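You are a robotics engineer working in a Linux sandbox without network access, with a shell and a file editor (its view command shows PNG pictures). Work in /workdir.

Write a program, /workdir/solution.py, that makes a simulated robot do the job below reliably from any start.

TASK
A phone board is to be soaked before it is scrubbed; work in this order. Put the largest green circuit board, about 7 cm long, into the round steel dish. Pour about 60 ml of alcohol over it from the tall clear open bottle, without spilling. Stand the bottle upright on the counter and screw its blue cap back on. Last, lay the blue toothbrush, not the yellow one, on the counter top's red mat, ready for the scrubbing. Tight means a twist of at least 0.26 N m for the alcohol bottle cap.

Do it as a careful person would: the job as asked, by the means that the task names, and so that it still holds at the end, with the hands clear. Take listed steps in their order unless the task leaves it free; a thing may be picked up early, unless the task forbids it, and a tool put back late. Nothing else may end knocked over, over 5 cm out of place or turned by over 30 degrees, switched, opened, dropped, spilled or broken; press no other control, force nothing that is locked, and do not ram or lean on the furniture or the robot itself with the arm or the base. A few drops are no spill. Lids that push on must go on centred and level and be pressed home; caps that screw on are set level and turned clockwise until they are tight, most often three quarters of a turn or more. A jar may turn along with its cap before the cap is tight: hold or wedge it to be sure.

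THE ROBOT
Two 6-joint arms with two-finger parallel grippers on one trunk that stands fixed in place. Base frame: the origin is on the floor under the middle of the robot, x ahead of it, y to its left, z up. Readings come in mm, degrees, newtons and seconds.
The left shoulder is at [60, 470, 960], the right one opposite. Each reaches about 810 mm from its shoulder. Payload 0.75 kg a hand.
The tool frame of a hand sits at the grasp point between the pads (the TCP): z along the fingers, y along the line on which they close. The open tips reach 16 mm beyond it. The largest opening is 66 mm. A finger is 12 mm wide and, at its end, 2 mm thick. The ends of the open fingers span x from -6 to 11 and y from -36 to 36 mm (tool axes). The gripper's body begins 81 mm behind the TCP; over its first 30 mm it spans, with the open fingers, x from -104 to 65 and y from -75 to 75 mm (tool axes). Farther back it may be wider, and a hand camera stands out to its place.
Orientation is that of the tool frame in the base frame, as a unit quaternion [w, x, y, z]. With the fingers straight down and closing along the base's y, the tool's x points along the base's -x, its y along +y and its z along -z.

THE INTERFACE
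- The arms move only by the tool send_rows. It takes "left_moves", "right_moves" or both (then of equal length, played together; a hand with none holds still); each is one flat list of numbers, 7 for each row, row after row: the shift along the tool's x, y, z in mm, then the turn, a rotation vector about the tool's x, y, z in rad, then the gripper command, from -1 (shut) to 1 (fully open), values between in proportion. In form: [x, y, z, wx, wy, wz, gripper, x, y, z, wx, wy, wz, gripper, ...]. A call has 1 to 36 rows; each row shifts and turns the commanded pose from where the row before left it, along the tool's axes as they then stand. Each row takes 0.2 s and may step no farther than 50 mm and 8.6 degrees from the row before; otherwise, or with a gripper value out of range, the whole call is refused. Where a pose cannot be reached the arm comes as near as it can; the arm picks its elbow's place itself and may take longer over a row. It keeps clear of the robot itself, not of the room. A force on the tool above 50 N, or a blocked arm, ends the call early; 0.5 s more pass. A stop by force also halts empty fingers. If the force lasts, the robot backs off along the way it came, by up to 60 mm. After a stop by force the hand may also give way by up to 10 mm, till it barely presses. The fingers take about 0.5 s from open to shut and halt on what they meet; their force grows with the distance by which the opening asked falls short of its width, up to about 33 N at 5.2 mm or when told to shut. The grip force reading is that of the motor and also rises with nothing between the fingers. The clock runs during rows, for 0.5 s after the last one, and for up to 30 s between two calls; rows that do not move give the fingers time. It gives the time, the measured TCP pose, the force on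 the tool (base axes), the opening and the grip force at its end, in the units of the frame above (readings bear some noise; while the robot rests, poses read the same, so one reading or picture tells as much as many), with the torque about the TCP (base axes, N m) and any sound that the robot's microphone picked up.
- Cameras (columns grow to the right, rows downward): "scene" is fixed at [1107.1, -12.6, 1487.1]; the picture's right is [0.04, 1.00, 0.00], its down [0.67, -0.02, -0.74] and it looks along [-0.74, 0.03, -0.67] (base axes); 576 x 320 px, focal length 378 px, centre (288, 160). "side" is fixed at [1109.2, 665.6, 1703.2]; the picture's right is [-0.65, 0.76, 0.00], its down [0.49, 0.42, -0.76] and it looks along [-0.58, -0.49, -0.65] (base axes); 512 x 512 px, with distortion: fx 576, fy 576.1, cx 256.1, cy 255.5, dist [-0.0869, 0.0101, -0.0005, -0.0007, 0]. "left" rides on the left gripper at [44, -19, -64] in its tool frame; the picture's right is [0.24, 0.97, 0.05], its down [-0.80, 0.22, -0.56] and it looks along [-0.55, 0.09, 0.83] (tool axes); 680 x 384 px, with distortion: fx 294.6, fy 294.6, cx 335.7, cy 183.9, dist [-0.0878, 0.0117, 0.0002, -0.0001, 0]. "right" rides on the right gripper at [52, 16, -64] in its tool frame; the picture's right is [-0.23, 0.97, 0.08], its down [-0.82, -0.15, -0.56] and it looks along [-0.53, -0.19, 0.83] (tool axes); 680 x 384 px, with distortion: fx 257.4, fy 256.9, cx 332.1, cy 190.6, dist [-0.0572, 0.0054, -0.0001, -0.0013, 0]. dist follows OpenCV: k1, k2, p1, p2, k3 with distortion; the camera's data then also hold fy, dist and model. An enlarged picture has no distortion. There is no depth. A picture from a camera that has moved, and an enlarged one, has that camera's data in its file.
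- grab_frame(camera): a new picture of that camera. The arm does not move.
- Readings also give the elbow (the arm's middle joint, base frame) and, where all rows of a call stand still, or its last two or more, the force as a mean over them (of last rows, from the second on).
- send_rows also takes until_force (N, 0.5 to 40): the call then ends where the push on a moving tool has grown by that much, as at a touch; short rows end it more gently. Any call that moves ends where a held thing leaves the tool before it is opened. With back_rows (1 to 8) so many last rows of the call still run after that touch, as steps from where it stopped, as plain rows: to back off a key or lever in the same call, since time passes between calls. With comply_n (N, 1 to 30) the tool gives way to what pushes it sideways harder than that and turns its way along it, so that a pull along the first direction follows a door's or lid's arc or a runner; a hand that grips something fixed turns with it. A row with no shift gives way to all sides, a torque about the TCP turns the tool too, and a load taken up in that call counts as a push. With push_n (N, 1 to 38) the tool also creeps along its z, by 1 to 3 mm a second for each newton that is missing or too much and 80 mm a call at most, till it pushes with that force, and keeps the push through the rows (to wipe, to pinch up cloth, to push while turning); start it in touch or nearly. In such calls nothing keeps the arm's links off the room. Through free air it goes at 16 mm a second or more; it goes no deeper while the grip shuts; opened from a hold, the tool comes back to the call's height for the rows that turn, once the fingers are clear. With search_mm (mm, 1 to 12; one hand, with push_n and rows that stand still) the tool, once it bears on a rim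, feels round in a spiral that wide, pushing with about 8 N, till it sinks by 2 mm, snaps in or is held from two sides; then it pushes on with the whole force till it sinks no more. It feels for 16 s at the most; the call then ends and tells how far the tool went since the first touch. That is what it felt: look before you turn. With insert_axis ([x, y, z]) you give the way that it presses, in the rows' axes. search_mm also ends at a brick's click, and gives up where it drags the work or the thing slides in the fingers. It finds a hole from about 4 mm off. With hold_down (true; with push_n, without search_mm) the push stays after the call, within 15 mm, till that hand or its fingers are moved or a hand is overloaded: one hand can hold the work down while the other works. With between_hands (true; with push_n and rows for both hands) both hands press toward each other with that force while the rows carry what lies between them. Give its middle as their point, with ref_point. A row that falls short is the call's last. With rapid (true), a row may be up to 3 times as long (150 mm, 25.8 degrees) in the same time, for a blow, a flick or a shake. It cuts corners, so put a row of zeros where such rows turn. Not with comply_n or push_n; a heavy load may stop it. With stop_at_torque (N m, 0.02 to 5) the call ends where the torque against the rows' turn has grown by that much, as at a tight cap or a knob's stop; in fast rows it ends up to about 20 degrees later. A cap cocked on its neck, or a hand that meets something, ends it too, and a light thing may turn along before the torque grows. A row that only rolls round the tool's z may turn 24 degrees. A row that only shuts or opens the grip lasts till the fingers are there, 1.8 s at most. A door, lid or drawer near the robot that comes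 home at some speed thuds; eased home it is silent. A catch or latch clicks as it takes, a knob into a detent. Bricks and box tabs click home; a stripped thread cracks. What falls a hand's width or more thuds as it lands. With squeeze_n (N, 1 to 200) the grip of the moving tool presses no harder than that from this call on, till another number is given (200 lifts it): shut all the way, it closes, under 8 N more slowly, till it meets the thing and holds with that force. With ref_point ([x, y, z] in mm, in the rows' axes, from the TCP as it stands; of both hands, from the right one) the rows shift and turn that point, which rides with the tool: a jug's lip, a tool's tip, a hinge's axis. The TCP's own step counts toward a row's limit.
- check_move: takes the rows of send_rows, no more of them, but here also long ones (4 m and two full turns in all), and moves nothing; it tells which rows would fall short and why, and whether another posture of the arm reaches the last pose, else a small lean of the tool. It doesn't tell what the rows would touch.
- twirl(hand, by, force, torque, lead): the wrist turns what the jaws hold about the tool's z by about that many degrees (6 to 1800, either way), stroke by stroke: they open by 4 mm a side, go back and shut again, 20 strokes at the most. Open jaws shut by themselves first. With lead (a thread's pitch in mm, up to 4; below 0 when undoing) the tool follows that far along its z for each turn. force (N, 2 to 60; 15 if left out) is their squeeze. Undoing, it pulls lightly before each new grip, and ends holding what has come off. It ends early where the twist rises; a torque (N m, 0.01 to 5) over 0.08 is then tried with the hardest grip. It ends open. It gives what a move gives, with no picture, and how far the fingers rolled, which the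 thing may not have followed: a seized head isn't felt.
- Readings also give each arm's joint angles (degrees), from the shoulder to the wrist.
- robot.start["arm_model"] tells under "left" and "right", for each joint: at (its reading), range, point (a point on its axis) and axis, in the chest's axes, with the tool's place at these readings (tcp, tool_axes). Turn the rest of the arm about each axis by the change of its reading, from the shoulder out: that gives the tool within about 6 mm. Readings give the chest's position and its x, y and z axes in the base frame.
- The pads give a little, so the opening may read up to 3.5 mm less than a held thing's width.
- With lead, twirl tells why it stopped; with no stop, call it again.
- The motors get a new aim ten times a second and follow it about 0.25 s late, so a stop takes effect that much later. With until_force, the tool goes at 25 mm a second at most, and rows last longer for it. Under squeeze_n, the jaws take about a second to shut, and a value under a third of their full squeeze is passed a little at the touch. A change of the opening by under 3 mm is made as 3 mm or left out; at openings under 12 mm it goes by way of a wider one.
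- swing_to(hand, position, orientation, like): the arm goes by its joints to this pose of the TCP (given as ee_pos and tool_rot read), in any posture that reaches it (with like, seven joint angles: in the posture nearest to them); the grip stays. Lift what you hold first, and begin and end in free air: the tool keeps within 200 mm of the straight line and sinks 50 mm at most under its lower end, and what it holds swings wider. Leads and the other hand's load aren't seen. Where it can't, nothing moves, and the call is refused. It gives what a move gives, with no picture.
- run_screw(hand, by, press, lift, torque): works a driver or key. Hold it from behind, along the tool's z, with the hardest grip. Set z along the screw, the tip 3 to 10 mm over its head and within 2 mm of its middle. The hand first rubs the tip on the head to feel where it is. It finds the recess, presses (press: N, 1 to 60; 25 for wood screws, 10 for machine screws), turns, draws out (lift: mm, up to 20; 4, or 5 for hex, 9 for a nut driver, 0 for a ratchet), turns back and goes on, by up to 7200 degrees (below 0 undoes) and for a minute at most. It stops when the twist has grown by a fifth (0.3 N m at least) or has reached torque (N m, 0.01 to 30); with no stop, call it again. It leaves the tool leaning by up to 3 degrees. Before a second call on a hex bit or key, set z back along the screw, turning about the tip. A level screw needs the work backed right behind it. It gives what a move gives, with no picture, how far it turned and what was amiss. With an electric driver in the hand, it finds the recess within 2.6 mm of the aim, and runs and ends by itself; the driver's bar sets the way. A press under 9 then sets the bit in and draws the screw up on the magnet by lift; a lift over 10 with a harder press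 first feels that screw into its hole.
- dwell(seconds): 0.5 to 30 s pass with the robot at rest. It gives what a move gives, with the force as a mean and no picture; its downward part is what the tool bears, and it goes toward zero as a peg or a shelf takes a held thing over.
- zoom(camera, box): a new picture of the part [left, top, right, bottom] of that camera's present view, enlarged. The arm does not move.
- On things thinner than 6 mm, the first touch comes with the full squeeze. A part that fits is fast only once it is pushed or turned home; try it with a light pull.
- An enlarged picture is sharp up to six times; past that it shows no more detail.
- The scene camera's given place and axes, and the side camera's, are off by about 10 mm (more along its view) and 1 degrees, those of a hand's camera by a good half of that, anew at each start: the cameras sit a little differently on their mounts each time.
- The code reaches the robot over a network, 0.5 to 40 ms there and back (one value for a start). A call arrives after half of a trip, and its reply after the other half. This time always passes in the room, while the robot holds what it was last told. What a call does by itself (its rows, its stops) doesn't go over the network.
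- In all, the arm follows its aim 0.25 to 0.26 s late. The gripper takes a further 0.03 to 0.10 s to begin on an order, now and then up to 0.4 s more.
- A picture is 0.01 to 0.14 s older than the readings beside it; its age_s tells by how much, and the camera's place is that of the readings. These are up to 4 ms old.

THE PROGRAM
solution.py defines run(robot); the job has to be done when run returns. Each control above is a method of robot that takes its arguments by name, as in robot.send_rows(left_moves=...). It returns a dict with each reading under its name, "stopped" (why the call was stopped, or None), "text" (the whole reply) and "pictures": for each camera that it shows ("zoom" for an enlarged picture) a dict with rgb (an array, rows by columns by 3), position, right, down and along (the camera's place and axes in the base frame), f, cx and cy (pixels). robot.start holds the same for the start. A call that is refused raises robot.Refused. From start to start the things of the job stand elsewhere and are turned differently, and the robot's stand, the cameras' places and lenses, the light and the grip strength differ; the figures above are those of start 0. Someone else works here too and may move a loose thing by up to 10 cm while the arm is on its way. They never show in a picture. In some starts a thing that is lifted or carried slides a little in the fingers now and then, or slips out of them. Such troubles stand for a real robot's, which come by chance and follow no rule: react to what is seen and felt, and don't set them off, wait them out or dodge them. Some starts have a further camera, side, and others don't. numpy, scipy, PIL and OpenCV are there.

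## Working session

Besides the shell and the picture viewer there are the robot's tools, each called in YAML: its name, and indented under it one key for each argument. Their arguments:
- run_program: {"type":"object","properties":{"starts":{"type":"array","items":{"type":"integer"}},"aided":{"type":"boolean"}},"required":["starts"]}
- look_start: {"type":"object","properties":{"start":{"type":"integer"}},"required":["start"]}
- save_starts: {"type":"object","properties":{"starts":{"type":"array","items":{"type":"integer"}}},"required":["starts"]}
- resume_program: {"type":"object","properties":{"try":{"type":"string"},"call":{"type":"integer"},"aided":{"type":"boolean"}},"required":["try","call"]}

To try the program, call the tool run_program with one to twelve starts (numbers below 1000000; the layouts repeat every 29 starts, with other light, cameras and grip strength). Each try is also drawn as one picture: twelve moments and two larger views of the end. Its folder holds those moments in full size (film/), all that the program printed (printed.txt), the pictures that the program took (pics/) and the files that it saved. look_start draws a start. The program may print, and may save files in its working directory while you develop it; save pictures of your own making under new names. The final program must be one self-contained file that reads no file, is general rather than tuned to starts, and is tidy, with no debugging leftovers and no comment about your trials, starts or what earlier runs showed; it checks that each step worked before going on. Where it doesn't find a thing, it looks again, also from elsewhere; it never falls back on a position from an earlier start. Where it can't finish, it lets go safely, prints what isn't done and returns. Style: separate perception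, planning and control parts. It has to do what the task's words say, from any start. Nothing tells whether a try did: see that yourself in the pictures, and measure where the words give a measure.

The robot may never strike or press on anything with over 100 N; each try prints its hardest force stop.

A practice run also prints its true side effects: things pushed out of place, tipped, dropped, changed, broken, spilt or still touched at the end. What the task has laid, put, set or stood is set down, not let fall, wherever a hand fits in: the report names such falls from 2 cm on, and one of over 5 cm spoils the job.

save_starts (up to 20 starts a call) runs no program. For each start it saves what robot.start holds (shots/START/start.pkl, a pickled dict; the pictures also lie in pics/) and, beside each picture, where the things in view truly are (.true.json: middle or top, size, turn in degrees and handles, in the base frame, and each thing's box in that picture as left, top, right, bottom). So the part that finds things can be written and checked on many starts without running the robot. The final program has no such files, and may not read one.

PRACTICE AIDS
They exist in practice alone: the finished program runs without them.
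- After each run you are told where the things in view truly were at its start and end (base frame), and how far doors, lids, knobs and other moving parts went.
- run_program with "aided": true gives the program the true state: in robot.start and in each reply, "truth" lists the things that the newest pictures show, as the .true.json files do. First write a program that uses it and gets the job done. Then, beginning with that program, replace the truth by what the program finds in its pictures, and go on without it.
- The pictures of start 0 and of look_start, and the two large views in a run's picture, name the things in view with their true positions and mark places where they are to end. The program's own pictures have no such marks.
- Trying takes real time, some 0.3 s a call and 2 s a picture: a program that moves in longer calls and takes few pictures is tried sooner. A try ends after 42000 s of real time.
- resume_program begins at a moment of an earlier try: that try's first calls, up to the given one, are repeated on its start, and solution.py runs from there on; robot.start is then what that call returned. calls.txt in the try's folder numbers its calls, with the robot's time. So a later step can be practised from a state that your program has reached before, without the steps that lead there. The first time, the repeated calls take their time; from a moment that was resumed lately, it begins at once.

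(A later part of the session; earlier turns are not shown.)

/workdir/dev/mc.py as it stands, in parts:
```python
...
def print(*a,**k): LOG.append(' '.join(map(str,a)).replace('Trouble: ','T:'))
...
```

View /workdir/tmp/m.png

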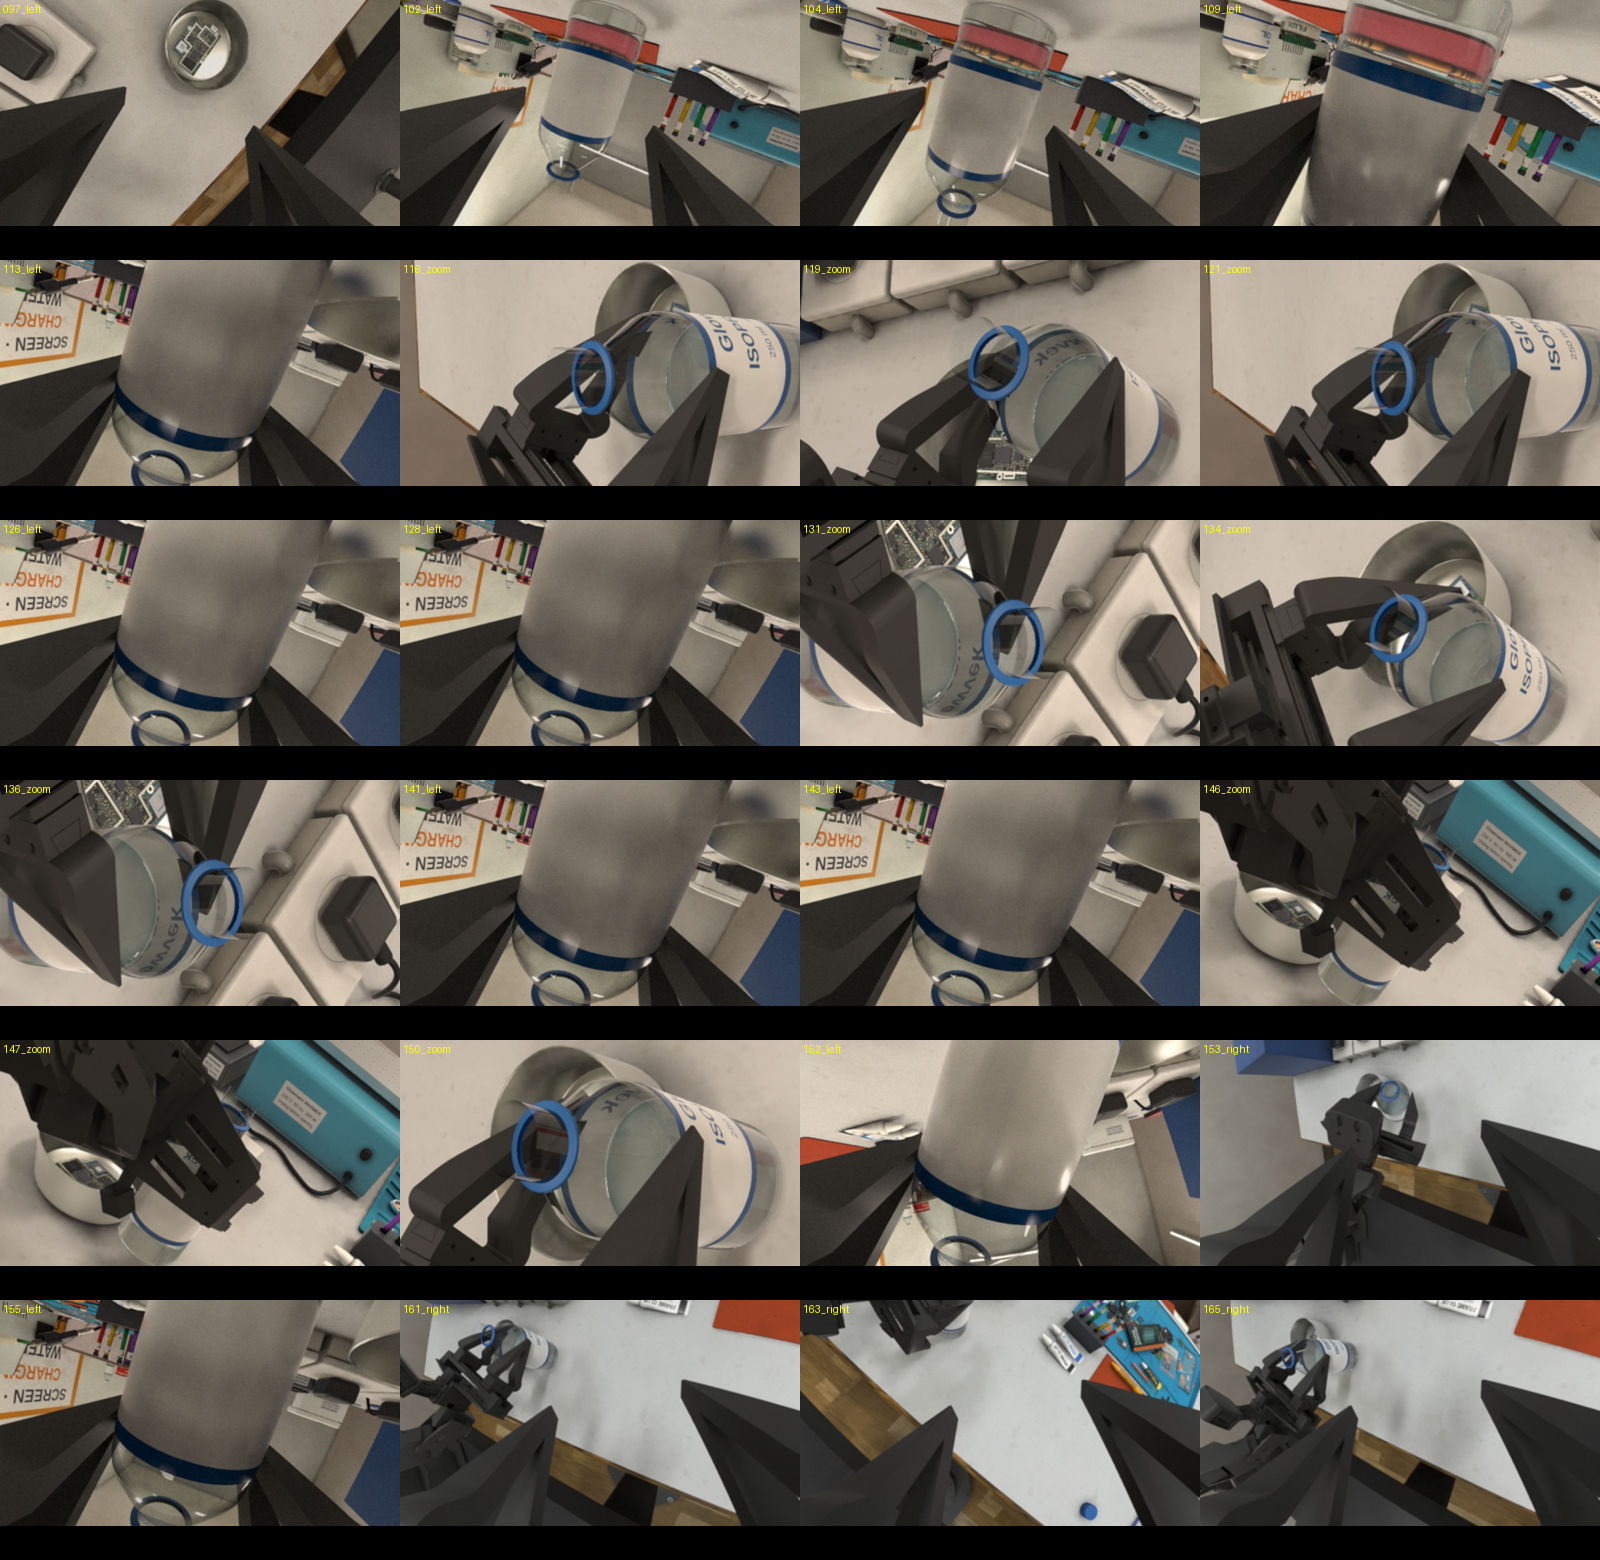

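```bash
cd /workdir && cat src/50_plan.py
```

```text
# ======================================================================================
# Planning
# ======================================================================================

WIDEST_GAP = 66.0
FINGERTIP = np.array([3.0, 0.0, 16.0])
PLATFORM_FRONT, PLATFORM_TOP = 202.0, 872.0
CLUTTER_HEIGHT = 112.0
SAFE_TILT = 66.0
ROW_SECONDS, PAUSE_ROWS = 0.2, 4
# The flow over the lip in ml/s for each squared millilitre of excess, and the usual lag in ml.
WEIR_FLOW, LIP_LAG = 0.009, 11.0

# The board's own edge is too thin to pinch, so the fingertips take the connector at its end.
CONNECTOR = np.array([-31.5, 6.7, 1.0])
# Side grasps of the bottle, as (cost, the fingers' dip, their height).
BOTTLE_GRASPS = [(0, 22, 64), (12, 10, 75), (18, 25, 78), (30, 10, 88)]
# The cap's underside in the tool frame, and the wrist's roll at either end of a stroke.
CAP_IN_TOOL, WRIST_STROKE = np.array([0.0, 0.0, 19.0]), 160.0


@dataclass(frozen=True)
class Handling:
    """How a thing is handled: the fingers' gaps, their squeeze in N and the way down."""

    look_gap: float
    take_gap: float
    good_gaps: tuple
    free_gap: float
    squeeze: float
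    hover: float


HANDLING = {"board": Handling(66, 18, (6, 9.5), 14, 14, 58),
            "bottle": Handling(66, 66, (47, 60), 66, 25, 14),
            "cap": Handling(48, 48, (25, 32), 42, 18, 26),
            "brush": Handling(44, 28, (6, 18), 22, 18, 36)}
# Upright cylinders (x, radius, height) that enclose each thing.
HULLS = {"board": [(-14, 29, 4), (14, 29, 4)], "dish": [(0, 50, 43)], "cap": [(0, 15.5, 16)],
         "bottle": [(0, 29.5, 106), (0, 25, 114), (0, 20, 122), (0, 15.5, 151)],
         "brush": [(x, 9, 14) for x in range(-84, 85, 14)], "mat": []}
# Points on the skin of the things that are carried.
SKINS = {"board": wire(box((-31, 31), (-21, 21), (0, 4)), 22),
         "brush": wire(box((-92, 92), (-5, 5), (2, 12)), 22),
         "cap": np.vstack([circle(CAP_RADIUS, z, 10) for z in (0, CAP_HEIGHT)]),
         "bottle": np.vstack([circle(np.interp(z, *BOTTLE_PROFILE), z, 12)
                              for z in (0, 25, 50, 75, 96, 103, 110, 117, 124, 148)])}
# Hand poses (x, y, z, azimuth, dip, roll) of the left arm, mirrored for the right, which
# cover the counter and turn every joint enough for the calibration.
SURVEY = [(410, 400, 1160, 30, 50, -160), (590, 370, 1040, 0, 40, 140),
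          (380, 80, 1160, 20, 40, 180), (360, 280, 1040, 20, 40, 160),
          (340, 280, 1160, -40, 50, 60), (470, 400, 1040, -20, 40, 0),
          (300, 60, 1160, 0, 70, 60), (520, 290, 1040, -50, 80, -100),
          (310, -20, 1080, -10, 40, 0), (420, 390, 1160, -80, 50, 180),
          (440, 380, 1160, -50, 40, 180), (360, 380, 1160, -20, 50, -140)]
REST = (340, 400, 1090, -55, 90, 0)
# How a camera may depart from the wanted view: degrees less steep, and times as far away.
VANTAGE_CHOICES = [(0, 1), (-6, 1), (12, 1), (0, 1.3), (12, 1.3), (18, 1.3), (12, 1.6), (18, 1.7)]


def mirrored(hand, x, y, z, azimuth, dip, roll):
    side = 1 if hand == "left" else -1
    return pose(pointing(side * azimuth, dip, side * roll), [x, side * y, z])


def posture_for(arm, tool):
    """The usual posture, with the wrist pitched down, for a tool pose."""
    for q in arm.model.postures(tool)[:1]:
        if arm.model.slack(q) > 0:
            return q
    raise Trouble(f"the {arm.hand} arm doesn't reach")


def rest_posture(arm):
    return posture_for(arm, mirrored(arm.hand, *REST))


def fine_steps(model, a, b, mm, degrees):
    """Postures after a up to b, so close that the tool steps at most mm and degrees."""
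    count = int(np.abs(b - a).max() / (2 * degrees)) + 1
    while True:
        steps = np.linspace(a, b, count + 1)
        tools = [model.tool(q) for q in steps]
        worst = np.max([np.divide(apart(*pair), (mm, degrees)) for pair in zip(tools, tools[1:])])
        if worst <= 1:
            return list(steps[1:])
        count = int(count * worst) + 1


def trace(model, q, tools):
    """Postures that lead from q in straight lines through the tool poses, or None."""
    path = []
    for before, after in zip([model.tool(q), *tools], tools):
        for tool in between(before, after, 15, 5):
            nearest = model.solve(tool, q)
            if nearest is None or np.abs(nearest - q).max() > 22:
                return None
            path.append(q := nearest)
    return path


def lifting(arm, height):
    """Postures that lift the tool straight up, by less where the arm's reach ends."""
    paths = (trace(arm.model, arm.goal, [shifted(arm.tool, share * height * UP)])
             for share in (1, 0.7, 0.4))
    return next((path for path in paths if path), [arm.goal])


def top_grasp(tips, yaw, lean=0.0, roll=0.0):
    """Tool pose in a thing's frame, from above, with the fingertips at a point."""
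    turn = rot("x", roll) @ pointing(yaw, 90 - lean)
    return pose(turn, tips + 6 * abs(np.sin(np.radians(lean))) * UP) @ pose(None, -FINGERTIP)


def side_grasp(azimuth, dip, height):
    """Tool pose in the bottle's frame."""
    return pose(pointing(azimuth, dip), height * UP) @ pose(None, [0, 0, 4])


def backed_off(tool, distance=70):
    """The pose from which a side grasp is approached."""
    return shifted(tool, 12 * UP - distance * unit(tool[:3, 2] * [1, 1, 0]))


def dipping(dish, yaw, slope):
    """The board's frame with its far end on the dish's floor and the hand leaning off the rim."""
    return (pose(rot("z", yaw), dish[:3, 3]) @ pose(rot("y", slope), [35, -6, DISH_FLOOR + 1])
            @ pose(None, [-34, 0, 0]))


def capping(shoulder, bottle, cap, height, tilt=0.0, slide=0.0):
    """The tool pose that holds the cap at a height over the lip, with the wrist wound back.

    cap is its underside's place in the tool. The cap is tilted down toward the shoulder, about
    the lip's near edge, and shifted that way by the slide.
    """
    level = pointing(180, 90, -WRIST_STROKE)
    return (pose(rot("z", heading(shoulder - bottle[:3, 3])), apply(bottle, BOTTLE_HEIGHT * UP))
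            @ pose(rot("y", tilt), [NECK_RADIUS + slide, 0, height])
            @ pose(level, -level @ cap - [NECK_RADIUS, 0, 0]))


def pouring(dish, azimuth, tilt):
    """The bottle's frame when tipped toward an azimuth, with its lip low over the dish."""
    back = np.interp(tilt, [0, 30, SAFE_TILT], [82, 42, 14])
    frame = pose(rot("y", tilt), [-back, 0, 0]) @ pose(None, [-NECK_RADIUS, 0, -BOTTLE_HEIGHT])
    heights = np.arange(BOTTLE_HEIGHT)
    x, _, z = apply(frame, np.c_[np.interp(heights, *BOTTLE_PROFILE), 0 * heights, heights]).T
    floor = np.interp(-x - DISH_RADIUS, [4, 9, 11], [DISH_HEIGHT + 7, DISH_HEIGHT, 14])
    return pose(rot("z", azimuth), dish[:3, 3] + np.max(floor - z) * UP) @ frame


def volume_kept(tilt):
    """The millilitres that stay in the bottle when it is held at a tilt for long."""
    z = np.arange(1.5, BOTTLE_HEIGHT)
    radii = np.interp(z, *BOTTLE_PROFILE) - BOTTLE_WALL
    edge = np.clip((radii[-1] - (BOTTLE_HEIGHT - z) / np.tan(np.radians(tilt))) / radii, -1, 1)
    return np.sum(radii ** 2 * (np.arccos(edge) - edge * np.sqrt(1 - edge ** 2))) / 1000


def tilt_keeping(volume):
    return brentq(lambda tilt: volume_kept(tilt) - np.clip(volume, 5, 250), 60, 110)


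def volume_after(volume, tilts, lag):
    """What is left after one row at each tilt; lag is the excess that clings to the lip."""
    for tilt in tilts:
        volume -= ROW_SECONDS * WEIR_FLOW * max(volume - volume_kept(tilt) - lag, 0) ** 2
    return volume


def lag_shown(volume, tilts, rest):
    """The lag that explains the rest which was seen after a pour."""
    return min(np.arange(-20, 45, 0.5),
               key=lambda lag: abs(volume_after(volume, tilts, lag) - rest))


def dose_tilts(volume, rest, lag):
    """Tilts, one a row, that pour a volume down to a rest: the slow way in and the way out."""
    brim = tilt_keeping(volume)

    def profile(top):
        return ([*np.arange(brim - 3, brim), *np.linspace(brim, top, int((top - brim) / 0.36) + 2)],
                [*[top] * 14, *(top - np.cumsum([1, 2, 3, 3, 3, 3]))])

    def excess(top):
        way_in, way_out = profile(top)
        return volume_after(volume, [*way_in, *[top] * PAUSE_ROWS, *way_out], lag) - rest

    return profile(min(brim + np.arange(0.5, 13, 0.05), key=lambda top: abs(excess(top))))


@lru_cache
def hand_points(model, gap):
    body = body_parts(gap, model.mount[:3, 3])
    return np.unique(np.vstack([wire(part, 18) for part in finger_parts(gap)]
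                               + [wire(part, 28) for part in body]), axis=0)


def arm_points(model, q, gap):
    """Points on the hand and along the forearm, and the radius that goes with each."""
    elbow, wrist, tool = model.links(q)
    hand = apply(tool, hand_points(model, round(gap)))
    return np.vstack([hand, np.linspace(wrist, elbow, 9)]), np.r_[np.zeros(len(hand)), [42] * 9]


@dataclass(order=True)
class Choice:
    """A planned way to take or put a thing: the posture to start from and the pose to reach."""

    cost: float
    q: np.ndarray = field(compare=False)
    tool: np.ndarray = field(compare=False)


NO_WAY = Choice(np.inf, None, None)


class Planner:
    """Chooses grasps and collision-free paths. It only reads the arms' state."""

    def __init__(self, scene):
        self.scene = scene
        self.shunned = [np.zeros(3)]    # places where the bottle proved to stand badly

    def checker(self, arm, gap=None, held=None, skip=(), others=()):
        """A function that tells a posture's distance from known things and from clutter.

        held is the carried thing's (name, frame in the tool); others are postures that the
        other arm is going to take.
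        """
        scene = self.scene
        gap = arm.gap if gap is None else gap
        skip = {*skip, *(held or ())[:1]}
        hulls = np.array([[*apply(frame, [x, 0, height]), radius]
                          for name, frame in scene.things.items() if name not in skip
                          for x, radius, height in HULLS[name]] + [[0, 0, 0, 0]])
        other_points, other_radii = map(np.concatenate, zip(*(
            arm_points(arm.other.model, q, WIDEST_GAP) for q in others or [arm.other.q])))
        trees = [(cKDTree(other_points[other_radii == r]), r) for r in np.unique(other_radii)]

        def room(q):
            points, radii = arm_points(arm.model, q, gap)
            if held:
                points = np.vstack([points, apply(arm.model.tool(q) @ held[1], SKINS[held[0]])])
                radii = np.r_[radii, np.zeros(len(points) - len(radii))]
            x, y, z = points.T
            aside = np.hypot(x[:, None] - hulls[:, 0], y[:, None] - hulls[:, 1]) - hulls[:, 3]
            known = [np.maximum(aside, z[:, None] - hulls[:, 2]).min(1), z - scene.counter + 12,
                     np.maximum(x - PLATFORM_FRONT, z - PLATFORM_TOP)]
            known += [tree.query(points, distance_upper_bound=140)[0] - r for tree, r in trees]
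            clutter = np.maximum(scene.ground.read(scene.ground.clutter_distance, points),
                                 z - scene.counter - CLUTTER_HEIGHT)
            return np.array([np.min(known - radii), np.min(clutter - radii)])

        return room

    @staticmethod
    def risk(arm, room, path):
        """The cost of passing close to things or to joint limits; infinite for a collision."""
        if path is None:
            return np.inf
        known, clutter = np.min([room(q) for q in [path[0], *path[:0:-2]]], axis=0)
        slack = min(min(arm.model.slack(q), abs(q[4]) - 14) for q in path)
        if known < 2 or slack < 0:
            return np.inf
        return np.maximum([12 - known, 4 - clutter, 9 - slack, 3.5 - slack], 0) @ [4, 2, 2, 20]

    def approach(self, arm, room, options, back, wrists=(1,)):
        """The best of several (cost, tool pose), reached in a straight line from back(pose).

        wrists holds the signs that the wrist's pitch may have.
        """
        best = NO_WAY
        for cost, tool in sorted(options, key=lambda option: option[0]):
            if cost >= best.cost:
                break
            for q in arm.model.postures(back(tool)):
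                if arm.model.slack(q) > 2 and np.sign(q[4]) in wrists:
                    path = trace(arm.model, q, [tool])
                    total = cost + 8 * (q[4] < 0) + self.risk(arm, room, path and [q, *path])
                    best = min(best, Choice(total, q, tool))
        return best

    def route(self, arm, goal):
        """Postures from the arm's present one to a goal, over whatever stands between."""
        room = self.checker(arm, held=arm.held)
        ends = [arm.goal, goal]
        need = np.min([[28, 12], room(ends[0]) - 3, room(ends[1]) - 3], axis=0)
        best = (-np.inf, None)
        for via, lift in itertools.product(([], [rest_posture(arm)]), (0, 50, 110, 180, 260)):
            path = [self.raised(arm, ends[0], lift), *via, self.raised(arm, goal, lift), goal]
            spare = min(np.min(room(q) - need) for a, b in zip([ends[0], *path], path)
                        for q in fine_steps(arm.model, a, b, 25, 12))
            if spare >= 0:
                return path
            best = max(best, (spare, path), key=lambda pair: pair[0])
        if best[0] < -6:
            raise Trouble(f"the {arm.hand} arm has no free way")
        return best[1]

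    def waiting(self, arm):
        """Where an arm waits: in its rest posture, or lower than that with a thing in its hand."""
        rest, room = rest_posture(arm), self.checker(arm, held=arm.held)
        for height in (75, 150) if arm.held else ():
            tool = arm.model.tool(rest)
            tool[2, 3] = self.scene.counter + height
            q = arm.model.solve(tool, rest)
            if q is not None and np.all(room(q) > [28, 12]):
                return q
        return rest

    def raised(self, arm, q, height):
        """A posture like q with the tool at least so high over the counter."""
        tool = arm.model.tool(q)
        lift = max(self.scene.counter + height - tool[2, 3], 0) * UP
        inward = unit((arm.model.shoulder - tool[:3, 3]) * [1, 1, 0])
        found = (arm.model.solve(shifted(tool, lift + pull * inward), q)
                 for pull in (0, 20, 50, 90))
        return next((p for p in found if p is not None), q) if lift.any() else q

    def round_trip(self, arm):
        """The survey's postures, as far as they are free."""
        room = self.checker(arm)
        postures = [posture_for(arm, mirrored(arm.hand, *place)) for place in SURVEY]
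        return [q for q in postures if np.all(room(q) > [40, 15])]

    def vantage(self, arm, target, dip, distance, avoid=(), others=(), beside=None):
        """A posture from which the arm's camera sees a target, but not along given azimuths.

        beside is a second point that is to show in the picture, to one side of the target.
        """
        room = self.checker(arm, held=arm.held, others=others)
        blockers, radii = arm_points(arm.other.model, arm.other.q, arm.other.gap)
        if "bottle" in self.scene.things:
            bottle = apply(self.scene.things["bottle"], np.outer(range(0, 150, 25), UP))
            if norm(bottle - target).min() > 30:
                blockers, radii = np.vstack([blockers, bottle]), np.r_[radii, [29] * len(bottle)]
        options = []
        for azimuth, (drop, scale) in itertools.product(range(-180, 180, 15), VANTAGE_CHOICES):
            sight = pointing(azimuth, dip - drop)[:, 2]
            nearer = (target - blockers) @ sight > 40
            free = (norm(np.cross(blockers - target, sight)) - radii)[nearer].min(initial=99)
            cost = 14 * abs(drop) + 400 * (scale - 1) + 8 * max(55 - free, 0)
            cost += sum(8 * max(60 - abs(wrap(azimuth - other)), 0) for other in avoid)
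            for roll in range(0, 360, 30):
                camera = pose(pointing(azimuth, dip - drop, roll) @ rot("x", -18),
                              target - scale * distance * sight)
                _, y, z = apply(inverse(camera), target if beside is None else beside)
                total = cost + 2000 * max(abs(y / z + 0.3) - 0.12, 0)
                for q in arm.model.postures(camera @ inverse(arm.model.mount))[:1]:
                    if arm.model.slack(q) > 5 and q[4] > 15:
                        options.append((total + np.abs(q - arm.q) @ [1, 1, 1, 0.5, 0.5, 0.3], q))
        for _, q in sorted(options, key=lambda option: option[0]):
            if np.all(room(q) > [32, 15]):
                return q
        raise Trouble(f"the {arm.hand} camera finds no place to look from")

    def place(self, arm, name, grasp):
        """Where to put down the board or the brush, which is held with a given grasp."""
        room = self.checker(arm, HANDLING[name].free_gap, (name, inverse(grasp)),
                            ["dish"] if name == "board" else [])
        if name == "board":
            options = [(3 * (slope - 16), dipping(self.scene.things["dish"], yaw, slope) @ grasp)
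                       for yaw in range(0, 360, 10) for slope in (16, 22, 28)]
            options = [(cost + 0.02 * apart(tool, arm.tool)[1], tool) for cost, tool in options]
        else:
            mat = self.scene.things["mat"]
            front = -np.sign(mat[0, 1])
            spots = [(6, 0), (6, 10), (6, -10), (18, 0), (18, 6), (18, -6), (28, 0)]
            options = [(abs(roll) + abs(skew) + abs(shift - 6), mat
                        @ pose(rot("z", yaw + skew) @ rot("x", roll), [0, front * shift, 7])
                        @ shifted(grasp, -5 * UP))
                       for yaw in (0, 180) for roll in range(-49, 50, 7) for shift, skew in spots]
        return self.approach(arm, room, options, lambda t: shifted(t, HANDLING[name].hover * UP))

    def pick(self, arm, name):
        """How to take the board, the cap or the brush from the counter while the other arm rests.

        The board had best point away from the camera, and the cap's axis is that of the wrist.
        """
        if name == "board":
            grasps = [(3 * lean + 8 * abs(roll) + 10 * (way > 0),
                       top_grasp(CONNECTOR, 90 + 90 * way, way * lean, roll))
                      for way in (1, -1) for lean in (0, 8, 16) for roll in (0, -4, 4, -8, 8)]
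        elif name == "brush":
            grasps = [(0.2 * x + 0.5 * abs(lean) + 1.5 * abs(roll),
                       top_grasp((x, 0, 0.22 * abs(roll)), yaw, lean, roll))
                      for x in (10, 40) for yaw in (0, 180) for lean in range(-30, 31, 15)
                      for roll in (-16, -8, 0, 8, 16)]
        else:
            grasps = [(0, pose(pointing(yaw, 90), CAP_IN_TOOL)) for yaw in range(0, 360, 15)]
        room_to_look, room = (self.checker(arm, gap, skip=[name], others=[rest_posture(arm.other)])
                              for gap in (HANDLING[name].look_gap, HANDLING[name].take_gap))
        best = NO_WAY
        for cost, grasp in sorted(grasps, key=lambda option: option[0]):
            tool = self.scene.things[name] @ grasp
            cost += 0.03 * apart(tool, arm.tool)[1]
            if cost < best.cost:
                choice = self.approach(arm, room, [(cost, tool)], lambda t: shifted(t, 55 * UP))
                if choice.cost < best.cost and name != "cap":
                    choice.cost += 0.2 * self.risk(arm, room_to_look, [choice.q])
                    choice.cost += self.place(arm, name, grasp).cost
                best = min(best, choice)
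        return best

    def room_round_bottle(self, arm):
        return self.checker(arm, WIDEST_GAP, skip=["bottle"], others=[rest_posture(arm.other)])

    def side_approach(self, arm, cost, dip, height, wrists=(1, -1)):
        """The best side grasp of the standing bottle with the fingers at a dip and a height."""
        bottle = self.scene.things["bottle"][:3, 3]
        outward = heading(bottle - arm.model.shoulder)
        options = [(cost + 0.2 * abs(abs(swing) - 30),
                    pose(None, bottle) @ side_grasp(outward + swing, dip, height))
                   for swing in range(-72, 73, 6)]
        return self.approach(arm, self.room_round_bottle(arm), options, backed_off, wrists)

    def steady(self, holder):
        """How to hold the standing bottle while the other hand turns its cap."""
        return self.side_approach(holder, 0, 10, 72)

    def reaches_neck(self, capper):
        over = shifted(top_grasp((BOTTLE_HEIGHT + 22) * UP, 0), self.scene.things["bottle"][:3, 3])
        return capper.model.solve(over, capper.q) is not None

    def capping_cost(self, holder, *places):
        """How hard the bottle is to cap where it stands, or at the worst of some other places.

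        Beyond the reach of the hand with the cap, the holder has to move it to where the cap lay.
        """
        fetch, costs = self.scene.on_counter("cap"), []
        for bottle in [pose(None, place) for place in places] or [self.scene.things["bottle"]]:
            later = Planner(replace(self.scene, things={**self.scene.things, "bottle": bottle}))
            extra = 0 if later.reaches_neck(holder.other) else 70 if fetch else np.inf
            costs.append(extra + later.steady(holder).cost if extra < np.inf else extra)
            if costs[-1] == np.inf:
                return np.inf
        return max(costs) + (later.pick(holder.other, "cap").cost if fetch else 0)

    def take_bottle(self, arm, spots, to_pour):
        """How to take the bottle so as to stand it at one of the spots, after a pour or at once.

        A grasp that pours but then reaches no spot will do at a pinch.
        """
        best = NO_WAY
        for choice in sorted(self.side_approach(arm, *style, [wrist])
                             for style in BOTTLE_GRASPS for wrist in (1, -1)):
            if choice >= best:
                break
            q = arm.model.solve(choice.tool, choice.q)
            grasp = inverse(self.scene.things["bottle"]) @ choice.tool
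            if to_pour:
                cost, frames = self.pour(arm, q, grasp)
                choice.cost += cost
                if choice >= best:
                    continue
                q = self.carry(arm, q, grasp, frames(0))[-1]
            if self.stand(arm, q, grasp, spots) is None:
                choice.cost += 40 if to_pour else np.inf
            best = min(best, choice)
        return best

    def carry(self, arm, q, grasp, bottle):
        """Postures that carry the upright bottle to a frame, as low as is free; or None."""
        room = self.checker(arm, held=("bottle", inverse(grasp)))
        ends = [arm.model.tool(q) @ inverse(grasp), bottle]
        for height in (14, 32, 60, 125):
            over = [shifted(end, (self.scene.counter + height - end[2, 3]) * UP) for end in ends]
            path = trace(arm.model, q, [frame @ grasp for frame in (*over, bottle)])
            if path:
                need = np.min([[14, 8], room(path[0]) - 2, room(path[-1]) - 2], axis=0)
                if all(np.all(room(step) >= need) for step in path):
                    return path
        return None

    def pour(self, arm, q, grasp):
        """The best way to pour from posture q: its cost, and the bottle's frame by its tilt."""
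        dish, ground = self.scene.things["dish"], self.scene.ground
        room = self.checker(arm, held=("bottle", inverse(grasp)), skip=["dish", "board"])
        ways = []
        for azimuth, spin in itertools.product(range(-180, 180, 15), (-60, -40, 40, 60)):
            def frames(tilt, azimuth=azimuth, spin=spin):
                return pouring(dish, azimuth, tilt) @ pose(rot("z", spin - heading(grasp[:3, 2])))

            swing = abs(wrap(azimuth + spin - heading(arm.model.tool(q)[:3, 2])))
            first = arm.model.solve(frames(0) @ grasp, q) if swing < 100 else None
            if first is not None:
                tools = [frames(tilt) @ grasp for tilt in range(0, 105, 8)]
                risk = self.risk(arm, room, trace(arm.model, first, tools))
                risk += max(35 - ground.read(ground.bare_radius, frames(0)[:3, 3])[0], 0)
                ways.append((risk + 0.1 * swing + 0.3 * (60 - abs(spin)), frames, tools))
        for cost, frames, tools in sorted(ways, key=lambda way: way[0]):
            path = self.carry(arm, q, grasp, frames(0)) if cost < np.inf else None
            if path and trace(arm.model, path[-1], tools):
                return cost, frames
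        return np.inf, None

    def capping_spots(self, holder):
        """Places on bare counter where both hands can work on the bottle, as (cost, place)."""
        ground, things = self.scene.ground, self.scene.things
        places = grid((280, -240), (560, 200), 14).reshape(-1, 2)

        def gap_to(*points):
            return np.min([norm(places - point[:2]) for point in points], axis=0)

        brush, mat = (gap_to(*apply(things[name], box((-70, 0, 70), [0], [0])))
                      for name in ("brush", "mat"))
        cap, dish = (gap_to(things.get(name, pose())[:3, 3]) for name in ("cap", "dish"))
        bare = ground.read(ground.bare_radius, places)
        excess = np.maximum([gap_to(holder.other.model.shoulder) - 480, 115 - cap, 115 - dish,
                             110 - brush, 170 - mat, 55 - bare], 0)
        costs = [0.4, 0.6, 0.5, 0.5, 0.3, 1.0] @ excess
        free = np.flatnonzero((bare > 38) & (cap > 75) & (dish > 88) & (brush > 60)
                              & (gap_to(*self.shunned) > 20))
        spots = []
        for index in free[np.argsort(costs[free])]:
            place = np.array([*places[index], self.scene.counter])
            cost = costs[index] + self.capping_cost(holder, place, *place + circle(6, 0, 3))
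            if cost < np.inf:
                spots.append((cost, place))
            if len(spots) == 16:
                break
        return spots

    def stand(self, arm, q, grasp, spots):
        """The best frame at one of the spots to stand the held bottle at and leave it; or None."""
        room = self.room_round_bottle(arm)
        now = arm.model.tool(q) @ inverse(grasp)
        options = [(cost + 0.1 * abs(swing) + 0.03 * norm(place - now[:3, 3]),
                    pose(rot("z", heading(now[:3, 0]) + swing), place))
                   for cost, place in spots for swing in range(-96, 97, 8)]
        best = (np.inf, None)
        for cost, frame in sorted(options, key=lambda option: option[0]):
            if cost + 3 >= best[0]:
                break
            tool = frame @ grasp
            path = trace(arm.model, q, [tool])
            if path:
                cost += self.risk(arm, room, trace(arm.model, path[-1], [tool, backed_off(tool)]))
                if cost < best[0] and self.carry(arm, q, grasp, frame):
                    best = (cost, frame)
        note("stand", best[0], len(spots))
        return best[1]
```

```bash
cd /workdir && cat > solution.py <<'E'
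def run(robot):
    r = robot.grab_frame(camera="scene")
    print(r["left_ee_pos"], r["left_tool_rot"], r["left_finger_gap"], r["left_finger_force"])
    for t in r["truth"]:
        if any(k in str(t.get("name", "")) for k in ("bottle", "wash")):
            print(t)
E
cat src/60_control.py
```

```text
# ======================================================================================
# Control
# ======================================================================================

class Arm:
    """Moves one arm along joint paths, making up for the sag and the play in its joints.

    A joint comes to rest short of its aim by a lead that depends on its load and on the way
    it last moved. The lead's three terms are learnt from the moves in free air; what they
    leave over at the present posture is kept as a trim.
    """

    LEAD = np.array([[0, 0.15, 0], [-0.19, 0.3, 0.13], [-0.1, 0.13, 0.08],
                     [-0.35, 0.14, 0.15], [-0.3, 0.18, 0.2], [0, 0.2, 0]])
    LEAD_DOUBT = np.array([[0.03, 0.1, 0.03]] * 3 + [[0.3, 0.1, 0.2]] * 3)

    def __init__(self, robot, hand):
        self.robot, self.hand = robot, hand
        self.nominal = ArmModel(robot.start, hand)
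        self.model = self.nominal
        self.grip, self.held, self.least_gap = 1.0, None, 0.0
        self.other, self.unsent = None, pose()
        self.lead = self.LEAD.copy()
        self.doubt = np.array([np.diag(row ** 2) for row in self.LEAD_DOUBT])
        self.read(robot.start)
        self.forget_aim()

    def call(self, control, **arguments):
        try:
            return control(**arguments)
        except self.robot.Refused as refusal:
            self.forget_aim()
            raise Trouble(f"the robot refused: {refusal}") from refusal

    def read(self, reply):
        """Take in a reply; the rounded joint angles are sharpened by the position reading."""
        q = np.array(reply[self.hand + "_joint angles"])[ArmModel.MOVING]
        place = self.nominal.tool(q)[:3, 3]
        lever = np.transpose([(self.nominal.tool(q + step)[:3, 3] - place) / 0.1
                              for step in 0.1 * np.eye(6)])
        miss = reply[self.hand + "_ee_pos"] - place
        self.q = q + lever.T @ np.linalg.solve(lever @ lever.T + 10 * np.eye(3), miss)
        self.gap = reply[self.hand + "_finger_gap"]
        self.reply = reply

    @property
    def tool(self):
        return self.model.tool(self.q)

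    def forget_aim(self):
        """After a stop the robot holds each arm where it is, so its aim can only be guessed."""
        self.goal, self.way, self.trim = self.q.copy(), np.zeros(6), np.zeros(6)
        self.aim, self.aim_known = self._aim_for(self.q), False

    def _terms(self, q, way):
        load = 1.7 if self.held and self.held[0] == "bottle" else 0.0
        torques = self.nominal.torques(q, load)
        return np.c_[torques, way, way * np.abs(torques)]

    def _aim_for(self, q):
        return q + (self.lead * self._terms(q, self.way)).sum(1) + self.trim

    def _learn(self, moved):
        for joint in np.flatnonzero(moved):
            terms = self._terms(self.q, self.way)[joint]
            surprise = (self.aim - self.q)[joint] - self.lead[joint] @ terms
            if abs(surprise) < 0.7:
                spread = self.doubt[joint] @ terms
                gain = spread / (terms @ spread + 0.02)
                self.lead[joint] += gain * surprise
                self.doubt[joint] -= np.outer(gain, spread)

    def swing(self, q):
        """Go to a posture by the joints; this also makes the robot's command known exactly."""
        self.goal, self.way, self.trim = q, np.zeros(6), np.zeros(6)
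        self.aim, self.aim_known = self._aim_for(q), True
        tool = self.nominal.tool(self.aim)
        quaternion = Rotation.from_matrix(tool[:3, :3]).as_quat()[[3, 0, 1, 2]]
        self.read(self.call(self.robot.swing_to, hand=self.hand, position=tool[:3, 3].tolist(),
                            orientation=quaternion.tolist(), like=np.insert(q, 2, 0).tolist()))

    def regain_aim(self):
        if not self.aim_known:
            with suppress(Trouble):
                self.swing(self.q)

    def _row_to(self, aim):
        """The row that leads on to an aim. The robot rounds rows, so the rest is carried over."""
        step = self.unsent @ inverse(self.nominal.tool(self.aim)) @ self.nominal.tool(aim)
        shift, turn = step[:3, 3].round(1), to_rotvec(step[:3, :3]).round(2)
        self.aim, self.unsent = np.array(aim), inverse(pose(from_rotvec(turn), shift)) @ step
        return [*shift, *np.radians(turn), self.grip]

    def send(self, aims, **options):
        """Command these joint aims, one a row."""
        for first in range(0, len(aims), 36):
            rows = [self._row_to(aim) for aim in aims[first:first + 36]]
            moves = {self.hand + "_moves": np.ravel(rows).tolist()}
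            self.read(self.call(self.robot.send_rows, **moves, **options))
            note("sent", self.hand, self.aim, self.q, self.goal, self.way)
            if self.reply["stopped"]:
                self.forget_aim()
                self.other.forget_aim()
                raise Trouble(f"the {self.hand} arm stopped: {self.reply['stopped']}")
            if np.abs(self.q - self.aim).max() > 9:
                self.forget_aim()
                raise Trouble(f"the {self.hand} arm didn't follow its path")
            if "out of reach" in self.reply["text"]:
                self.forget_aim()
            if self.lost_load:
                raise Trouble(f"the {self.held[0]} slipped from the {self.hand} hand")

    def play(self, goals):
        """Pass one goal posture a row."""
        aims = []
        for goal in goals:
            change = goal - self.goal
            self.way = np.clip(self.way + np.clip(change / 0.08, -1, 1), -1, 1)
            self.trim = self.trim * np.exp(-np.abs(change[:5]).max() / 20)
            self.goal = goal
            aims += fine_steps(self.nominal, (aims or [self.aim])[-1], self._aim_for(goal), 49, 8.4)
        self.send(aims + aims[-1:])

    def follow(self, path, mm=36, degrees=7, free=True):
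        """Go through the postures of a path, at about mm and degrees a row at the most."""
        steps = [self.goal]
        for q in path:
            steps += fine_steps(self.nominal, steps[-1], q, mm, degrees)
        tools = [self.nominal.tool(q) for q in steps]
        rows = np.maximum([np.divide(apart(*pair), (mm, degrees)).max()
                           for pair in zip(tools, tools[1:])],
                          np.abs(np.diff(steps, axis=0)).max(1) / 12)
        clock = np.r_[0, np.cumsum(rows + 1e-6)]
        pace = np.r_[0.5, np.ones(int(clock[-1])), 0.5]
        ticks = np.cumsum(pace) * clock[-1] / pace.sum()
        goals = np.transpose([np.interp(ticks, clock, joint) for joint in np.transpose(steps)])
        self.play([*goals, goals[-1]])
        if free and self.aim_known:
            self._learn((np.abs(self.way) == 1) & (np.abs(goals[-1] - goals[-2]) > 0.1))

    def travel(self, path, mm, degrees):
        """Follow a path through free air. Rows can't lead through a straight wrist; a swing can."""
        ahead = [self.goal]
        for q in path:
            last = ahead[-1]
            if last[4] * q[4] < 0:
                shares = np.clip((abs(last[4]) + np.array([-14, 14])) / abs(q - last)[4], 0, 1)
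                near, far = last + np.outer(shares, q - last)
                self.follow([*ahead, near], mm, degrees)
                self.swing(far)
                ahead = []
            ahead.append(q)
        self.follow(ahead, mm, degrees)

    def path(self, tools):
        """Postures that lead in straight lines through these tool poses."""
        path = trace(self.model, self.goal, tools)
        if path is None:
            raise Trouble(f"the {self.hand} arm doesn't reach")
        return path

    def line(self, *tools, mm=14, degrees=4, free=True):
        """Move the tool in straight lines through these poses."""
        self.follow(self.path(tools), mm, degrees, free)

    def touch_down(self, tool, beyond=8):
        """Lower the tool to a pose and on, until it or its load rests on something."""
        height = np.inf
        for depth in range(0, beyond + 1, 2):
            self.line(shifted(tool, -depth * UP), mm=5, free=False)
            before, height = height, self.tool[2, 3] - tool[2, 3]
            note("touch", depth, (self.tool - tool)[:3, 3], self.reply[self.hand + "_ft_force"][2])
            if height + depth > 2.2 and before - height < 0.6:
                break
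        self.relax()

    def creep(self, tool, mm=1.5):
        """Come to a nearby pose in free air, to within mm sideways.

        Each joint comes from one side, in ever shorter stages, and its aim is trimmed by
        what it missed in the stage before. After a miss it steps back and comes again.
        """
        if np.any(np.greater(apart(self.tool, tool), (90, 25))):
            raise Trouble(f"the {self.hand} hand is far from where it should be")
        goal = self.path([tool])[-1]
        way, span = np.sign(goal - self.q), np.abs(goal - self.goal)
        backs = [np.maximum(0.6 * span, 0.5), np.maximum(0.2 * span, 0.2), 0]
        for _ in range(6):
            for back in backs:
                stage = goal - way * back
                self.play([stage + left * (self.goal - stage) for left in (0.6, 0.3, 0.1, 0)])
                self.trim += 0.6 * np.clip(stage - self.q, -1, 1) * (self.way == way)
            if norm((self.tool - tool)[:3, 3] * [1, 1, 0.5]) < mm:
                break
            backs = [np.array([0.4, 0.8, 0.6, 0.6, 0.6, 0.6]), 0]
        note("creep", _, (self.tool - tool)[:3, 3], apart(self.tool, tool)[1])

    def relax(self):
        """Stay where the arm stands, pressing on nothing."""
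        self.goal, self.way = self.q.copy(), np.zeros(6)
        self.play([self.goal])

    def roll(self, degrees, rows, **options):
        """Turn the tool about its z, leaving the rest of the arm to the robot's own feel.

        Returns the twist on the tool in N m.
        """
        row = [0.0] * 5 + [float(np.radians(degrees) / rows), self.grip]
        moves = {self.hand + "_moves": row * rows + [0.0] * 6 + [self.grip]}
        self.read(self.call(self.robot.send_rows, **moves, **options))
        self.forget_aim()
        if self.reply["stopped"]:
            self.other.read(self.reply)
            self.other.forget_aim()
        note("roll", degrees, self.q[5], self.tool, self.gap, self.reply[self.hand + "_wrist_torque"][2], self.reply["stopped"])
        return -self.tool[:3, 2] @ self.reply[self.hand + "_wrist_torque"]

    def screw_home(self, twist):
        """Turn clockwise, pressing lightly, then on in small steps from where it resists.

        Tells whether the twist was reached, or nearly so while the pads slip, within the stroke.
        """
        room = WRIST_STROKE - self.q[5]
        if room < 5:
            return False
        self.roll(room, int(room / 10) + 1, push_n=5, stop_at_torque=0.2)
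        resists, twists = self.reply["stopped"], []
        while resists and len(twists) < 24 and self.q[5] < WRIST_STROKE + 12:
            twists.append(self.roll(1, 1))
            if twists[-1] > twist or (len(twists) > 10 and min(twists[-10:]) > 0.7 * twist):
                return True
        return False

    def open_to(self, gap):
        grip, self.held = 2 * gap / WIDEST_GAP - 1, None
        if grip != self.grip or abs(gap - self.gap) > 3:
            self.grip = grip
            self.send([self.aim] * 3)

    def shut_on(self, name):
        """Shut the fingers and check by their gap that the thing is between them."""
        self.grip = -1.0
        self.send([self.aim] * 5, squeeze_n=HANDLING[name].squeeze)
        least, most = HANDLING[name].good_gaps
        note("hold", name, self.gap)
        if not least < self.gap < most:
            raise Trouble(f"the {self.hand} hand missed the {name}")

    def squeeze_hard(self):
        self.send([self.aim] * 2, squeeze_n=200)

    def take_hold(self, name, frame):
        """Take a thing at a frame; the fingers move it to their middle as they shut."""
        self.shut_on(name)
        inside = inverse(self.tool) @ frame
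        inside[1, 3] -= apply(inside, CONNECTOR * (name == "board"))[1]
        self.held, self.least_gap = (name, inside), 0.5 * self.gap - 2

    def holds(self, name):
        return bool(self.held) and self.held[0] == name

    @property
    def lost_load(self):
        return bool(self.held) and self.gap < self.least_gap

    @property
    def load(self):
        """The frame of the held thing."""
        return self.tool @ self.held[1]

    @property
    def grasp(self):
        """The tool's pose in the frame of the held thing."""
        return inverse(self.held[1])

    def blockers(self, q, gap):
        """The parts of this hand, as point sets that may hide things from a camera."""
        return [apply(self.model.tool(q), wire(part, 6))
                for part in finger_parts(gap) + body_parts(gap, self.model.mount[:3, 3])]

    def _view(self, picture, hiders):
        postures = self.nominal.postures(picture_pose(picture) @ inverse(self.nominal.mount))
        q = min(postures, key=lambda p: np.abs(p - self.q).sum(), default=self.q)
        view = View(picture, self.model.camera(q), self.hand, q, self.gap)
        view.blockers = hiders
        note("view", view)
        return view

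    def look(self, at_load=False):
        """A picture with the hands and the load masked out, or one of what is at the fingers."""
        hiders = self.blockers(self.q, self.gap)[:4]
        if at_load:
            hiders = hiders[int(self.model.mount[1, 3] < 0)::2]
        else:
            hiders += self.other.blockers(self.other.q, self.other.gap)
            hiders += [apply(self.load, SKINS[self.held[0]])] if self.held else []
        reply = self.call(self.robot.grab_frame, camera=self.hand)
        return self._view(reply["pictures"][self.hand], hiders)

    def zoom(self, points):
        """An enlarged picture that holds these points."""
        whole = View(self.robot.start["pictures"][self.hand], self.model.camera(self.q))
        pixels = whole.project(points)
        low = np.clip(pixels.min(0), 0, whole.size - 20)
        high = np.clip(pixels.max(0), low + 20, whole.size)
        reply = self.call(self.robot.zoom, camera=self.hand, box=[int(v) for v in (*low, *high)])
        return self._view(reply["pictures"]["zoom"], self.blockers(self.q, self.gap)[:4])
```

resume_program:
  try: "049_start507"
  call: 88
  aided: true

```text
start 507: the program crashed; ended at 174 s after 1 calls; force stops 0; side effects: alcohol bottle is still touched; picture: runs/050_start507/film.png
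truly, at the start (base frame, mm): donor board middle [366.0, 77.0, 789.0], turned 97.0 degrees; steel wash dish middle [451.0, 150.0, 809.0], turned -109.0 degrees; alcohol bottle middle [488.0, -63.0, 862.0], turned 82.0 degrees; repair counter top [634.0, 113.0, 788.0], turned 92.0 degrees; old toothbrush middle [461.0, -316.0, 795.0], turned -2.0 degrees; red heat mat top [588.0, -131.0, 789.0], turned 92.0 degrees; alcohol bottle cap middle [357.0, -181.0, 796.0], turned 150.0 degrees; black glue cap middle [552.0, 104.0, 799.0], turned -88.0 degrees; black glue tube middle [554.0, 64.0, 794.0], turned -88.0 degrees; clear glue cap middle [587.0, 105.0, 799.0], turned -88.0 degrees; clear glue tube middle [589.0, 65.0, 794.0], turned -88.0 degrees; hex screwdriver middle [633.0, 85.0, 838.0], turned 92.0 degrees; tripoint screwdriver middle [635.0, 66.0, 838.0], turned 92.0 degrees; star screwdriver middle [633.0, 43.0, 838.0], turned 92.0 degrees; cross screwdriver middle [633.0, 23.0, 838.0], turned 92.0 degrees; screen warmer plug middle [585.0, 281.0, 820.0], turned 92.0 degrees
truly, at the end (base frame, mm): donor board middle [457.0, 154.0, 793.0], turned 98.0 degrees; steel wash dish middle [451.0, 151.0, 809.0], turned -109.0 degrees; alcohol bottle middle [488.0, -62.0, 862.0], turned 83.0 degrees; repair counter top [634.0, 113.0, 788.0], turned 92.0 degrees; old toothbrush middle [461.0, -316.0, 795.0], turned -2.0 degrees; red heat mat top [588.0, -131.0, 789.0], turned 92.0 degrees; black glue tube middle [554.0, 64.0, 794.0], turned -88.0 degrees; cross screwdriver middle [633.0, 23.0, 838.0], turned 92.0 degrees; clear glue tube middle [589.0, 65.0, 794.0], turned -88.0 degrees; star screwdriver middle [633.0, 43.0, 838.0], turned 92.0 degrees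; toothbrush middle [649.0, -131.0, 797.0], turned 93.0 degrees; black glue cap middle [552.0, 104.0, 799.0], turned -88.0 degrees; alcohol bottle cap middle [357.0, -181.0, 796.0], turned 150.0 degrees; screwdriver block middle [634.0, 55.0, 806.0], turned 92.0 degrees; tripoint screwdriver middle [635.0, 66.0, 838.0], turned 92.0 degrees; clear glue cap middle [587.0, 105.0, 799.0], turned -88.0 degrees
truly, parts that move: earpiece drawer slides from 0 (shut) to 90 (open) mm: 0 at the start, 0 to 0 on the way, 0 at the end; motor drawer slides from 0 (shut) to 90 (open) mm: 0 at the start, 0 to 0 on the way, 0 at the end; shield drawer slides from 0 (shut) to 90 (open) mm: 0 at the start, 0 to 0 on the way, 0 at the end; sim tray drawer slides from 0 (shut) to 90 (open) mm: 0 at the start, 0 to 0 on the way, 0 at the end; dispenser dish slides from 0 (shut) to 5 (open) mm: -0 at the start, -0 to -0 on the way, -0 at the end
Traceback (most recent call last):
  File "solution.py", line 3, in run
    print(r["left_ee_pos"], r["left_tool_rot"], r["left_finger_gap"], r["left_finger_force"])
          ~^^^^^^^^^^^^^^^
KeyError: 'left_ee_pos'
```

resume_program:
  try: "049_start507"
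  call: 90
  aided: true

```text
start 507: the program crashed; ended at 183 s after 1 calls; force stops 0; side effects: wash dish was pushed out of place; alcohol bottle is still touched; picture: runs/051_start507/film.png
truly, at the start (base frame, mm): donor board middle [366.0, 77.0, 789.0], turned 97.0 degrees; steel wash dish middle [451.0, 150.0, 809.0], turned -109.0 degrees; alcohol bottle middle [488.0, -63.0, 862.0], turned 82.0 degrees; repair counter top [634.0, 113.0, 788.0], turned 92.0 degrees; old toothbrush middle [461.0, -316.0, 795.0], turned -2.0 degrees; red heat mat top [588.0, -131.0, 789.0], turned 92.0 degrees; alcohol bottle cap middle [357.0, -181.0, 796.0], turned 150.0 degrees; black glue cap middle [552.0, 104.0, 799.0], turned -88.0 degrees; black glue tube middle [554.0, 64.0, 794.0], turned -88.0 degrees; clear glue cap middle [587.0, 105.0, 799.0], turned -88.0 degrees; clear glue tube middle [589.0, 65.0, 794.0], turned -88.0 degrees; hex screwdriver middle [633.0, 85.0, 838.0], turned 92.0 degrees; tripoint screwdriver middle [635.0, 66.0, 838.0], turned 92.0 degrees; star screwdriver middle [633.0, 43.0, 838.0], turned 92.0 degrees; cross screwdriver middle [633.0, 23.0, 838.0], turned 92.0 degrees; screen warmer plug middle [585.0, 281.0, 820.0], turned 92.0 degrees
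truly, at the end (base frame, mm): donor board middle [434.0, 314.0, 793.0], turned 89.0 degrees; steel wash dish middle [428.0, 317.0, 809.0], turned -119.0 degrees; alcohol bottle middle [433.0, 238.0, 862.0], turned 85.0 degrees; repair counter top [634.0, 113.0, 788.0], turned 92.0 degrees; old toothbrush middle [461.0, -316.0, 795.0], turned -2.0 degrees; red heat mat top [588.0, -131.0, 789.0], turned 92.0 degrees; screen warmer plug middle [585.0, 281.0, 820.0], turned 92.0 degrees; black glue cap middle [552.0, 104.0, 799.0], turned -88.0 degrees; cell charger plug middle [582.0, 370.0, 820.0], turned 92.0 degrees; clear glue cap middle [587.0, 105.0, 799.0], turned -88.0 degrees; black glue tube middle [554.0, 64.0, 794.0], turned -88.0 degrees; screen warmer cord middle [668.0, 227.0, 803.0]; clear glue tube middle [589.0, 65.0, 794.0], turned -88.0 degrees; hex screwdriver middle [633.0, 85.0, 838.0], turned 92.0 degrees; tripoint screwdriver middle [635.0, 66.0, 838.0], turned 92.0 degrees; UV lamp plug middle [580.0, 458.0, 820.0], turned 92.0 degrees
Traceback (most recent call last):
  File "solution.py", line 3, in run
    print(r["left_ee_pos"], r["left_tool_rot"], r["left_finger_gap"], r["left_finger_force"])
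          ~^^^^^^^^^^^^^^^
KeyError: 'left_ee_pos'
```

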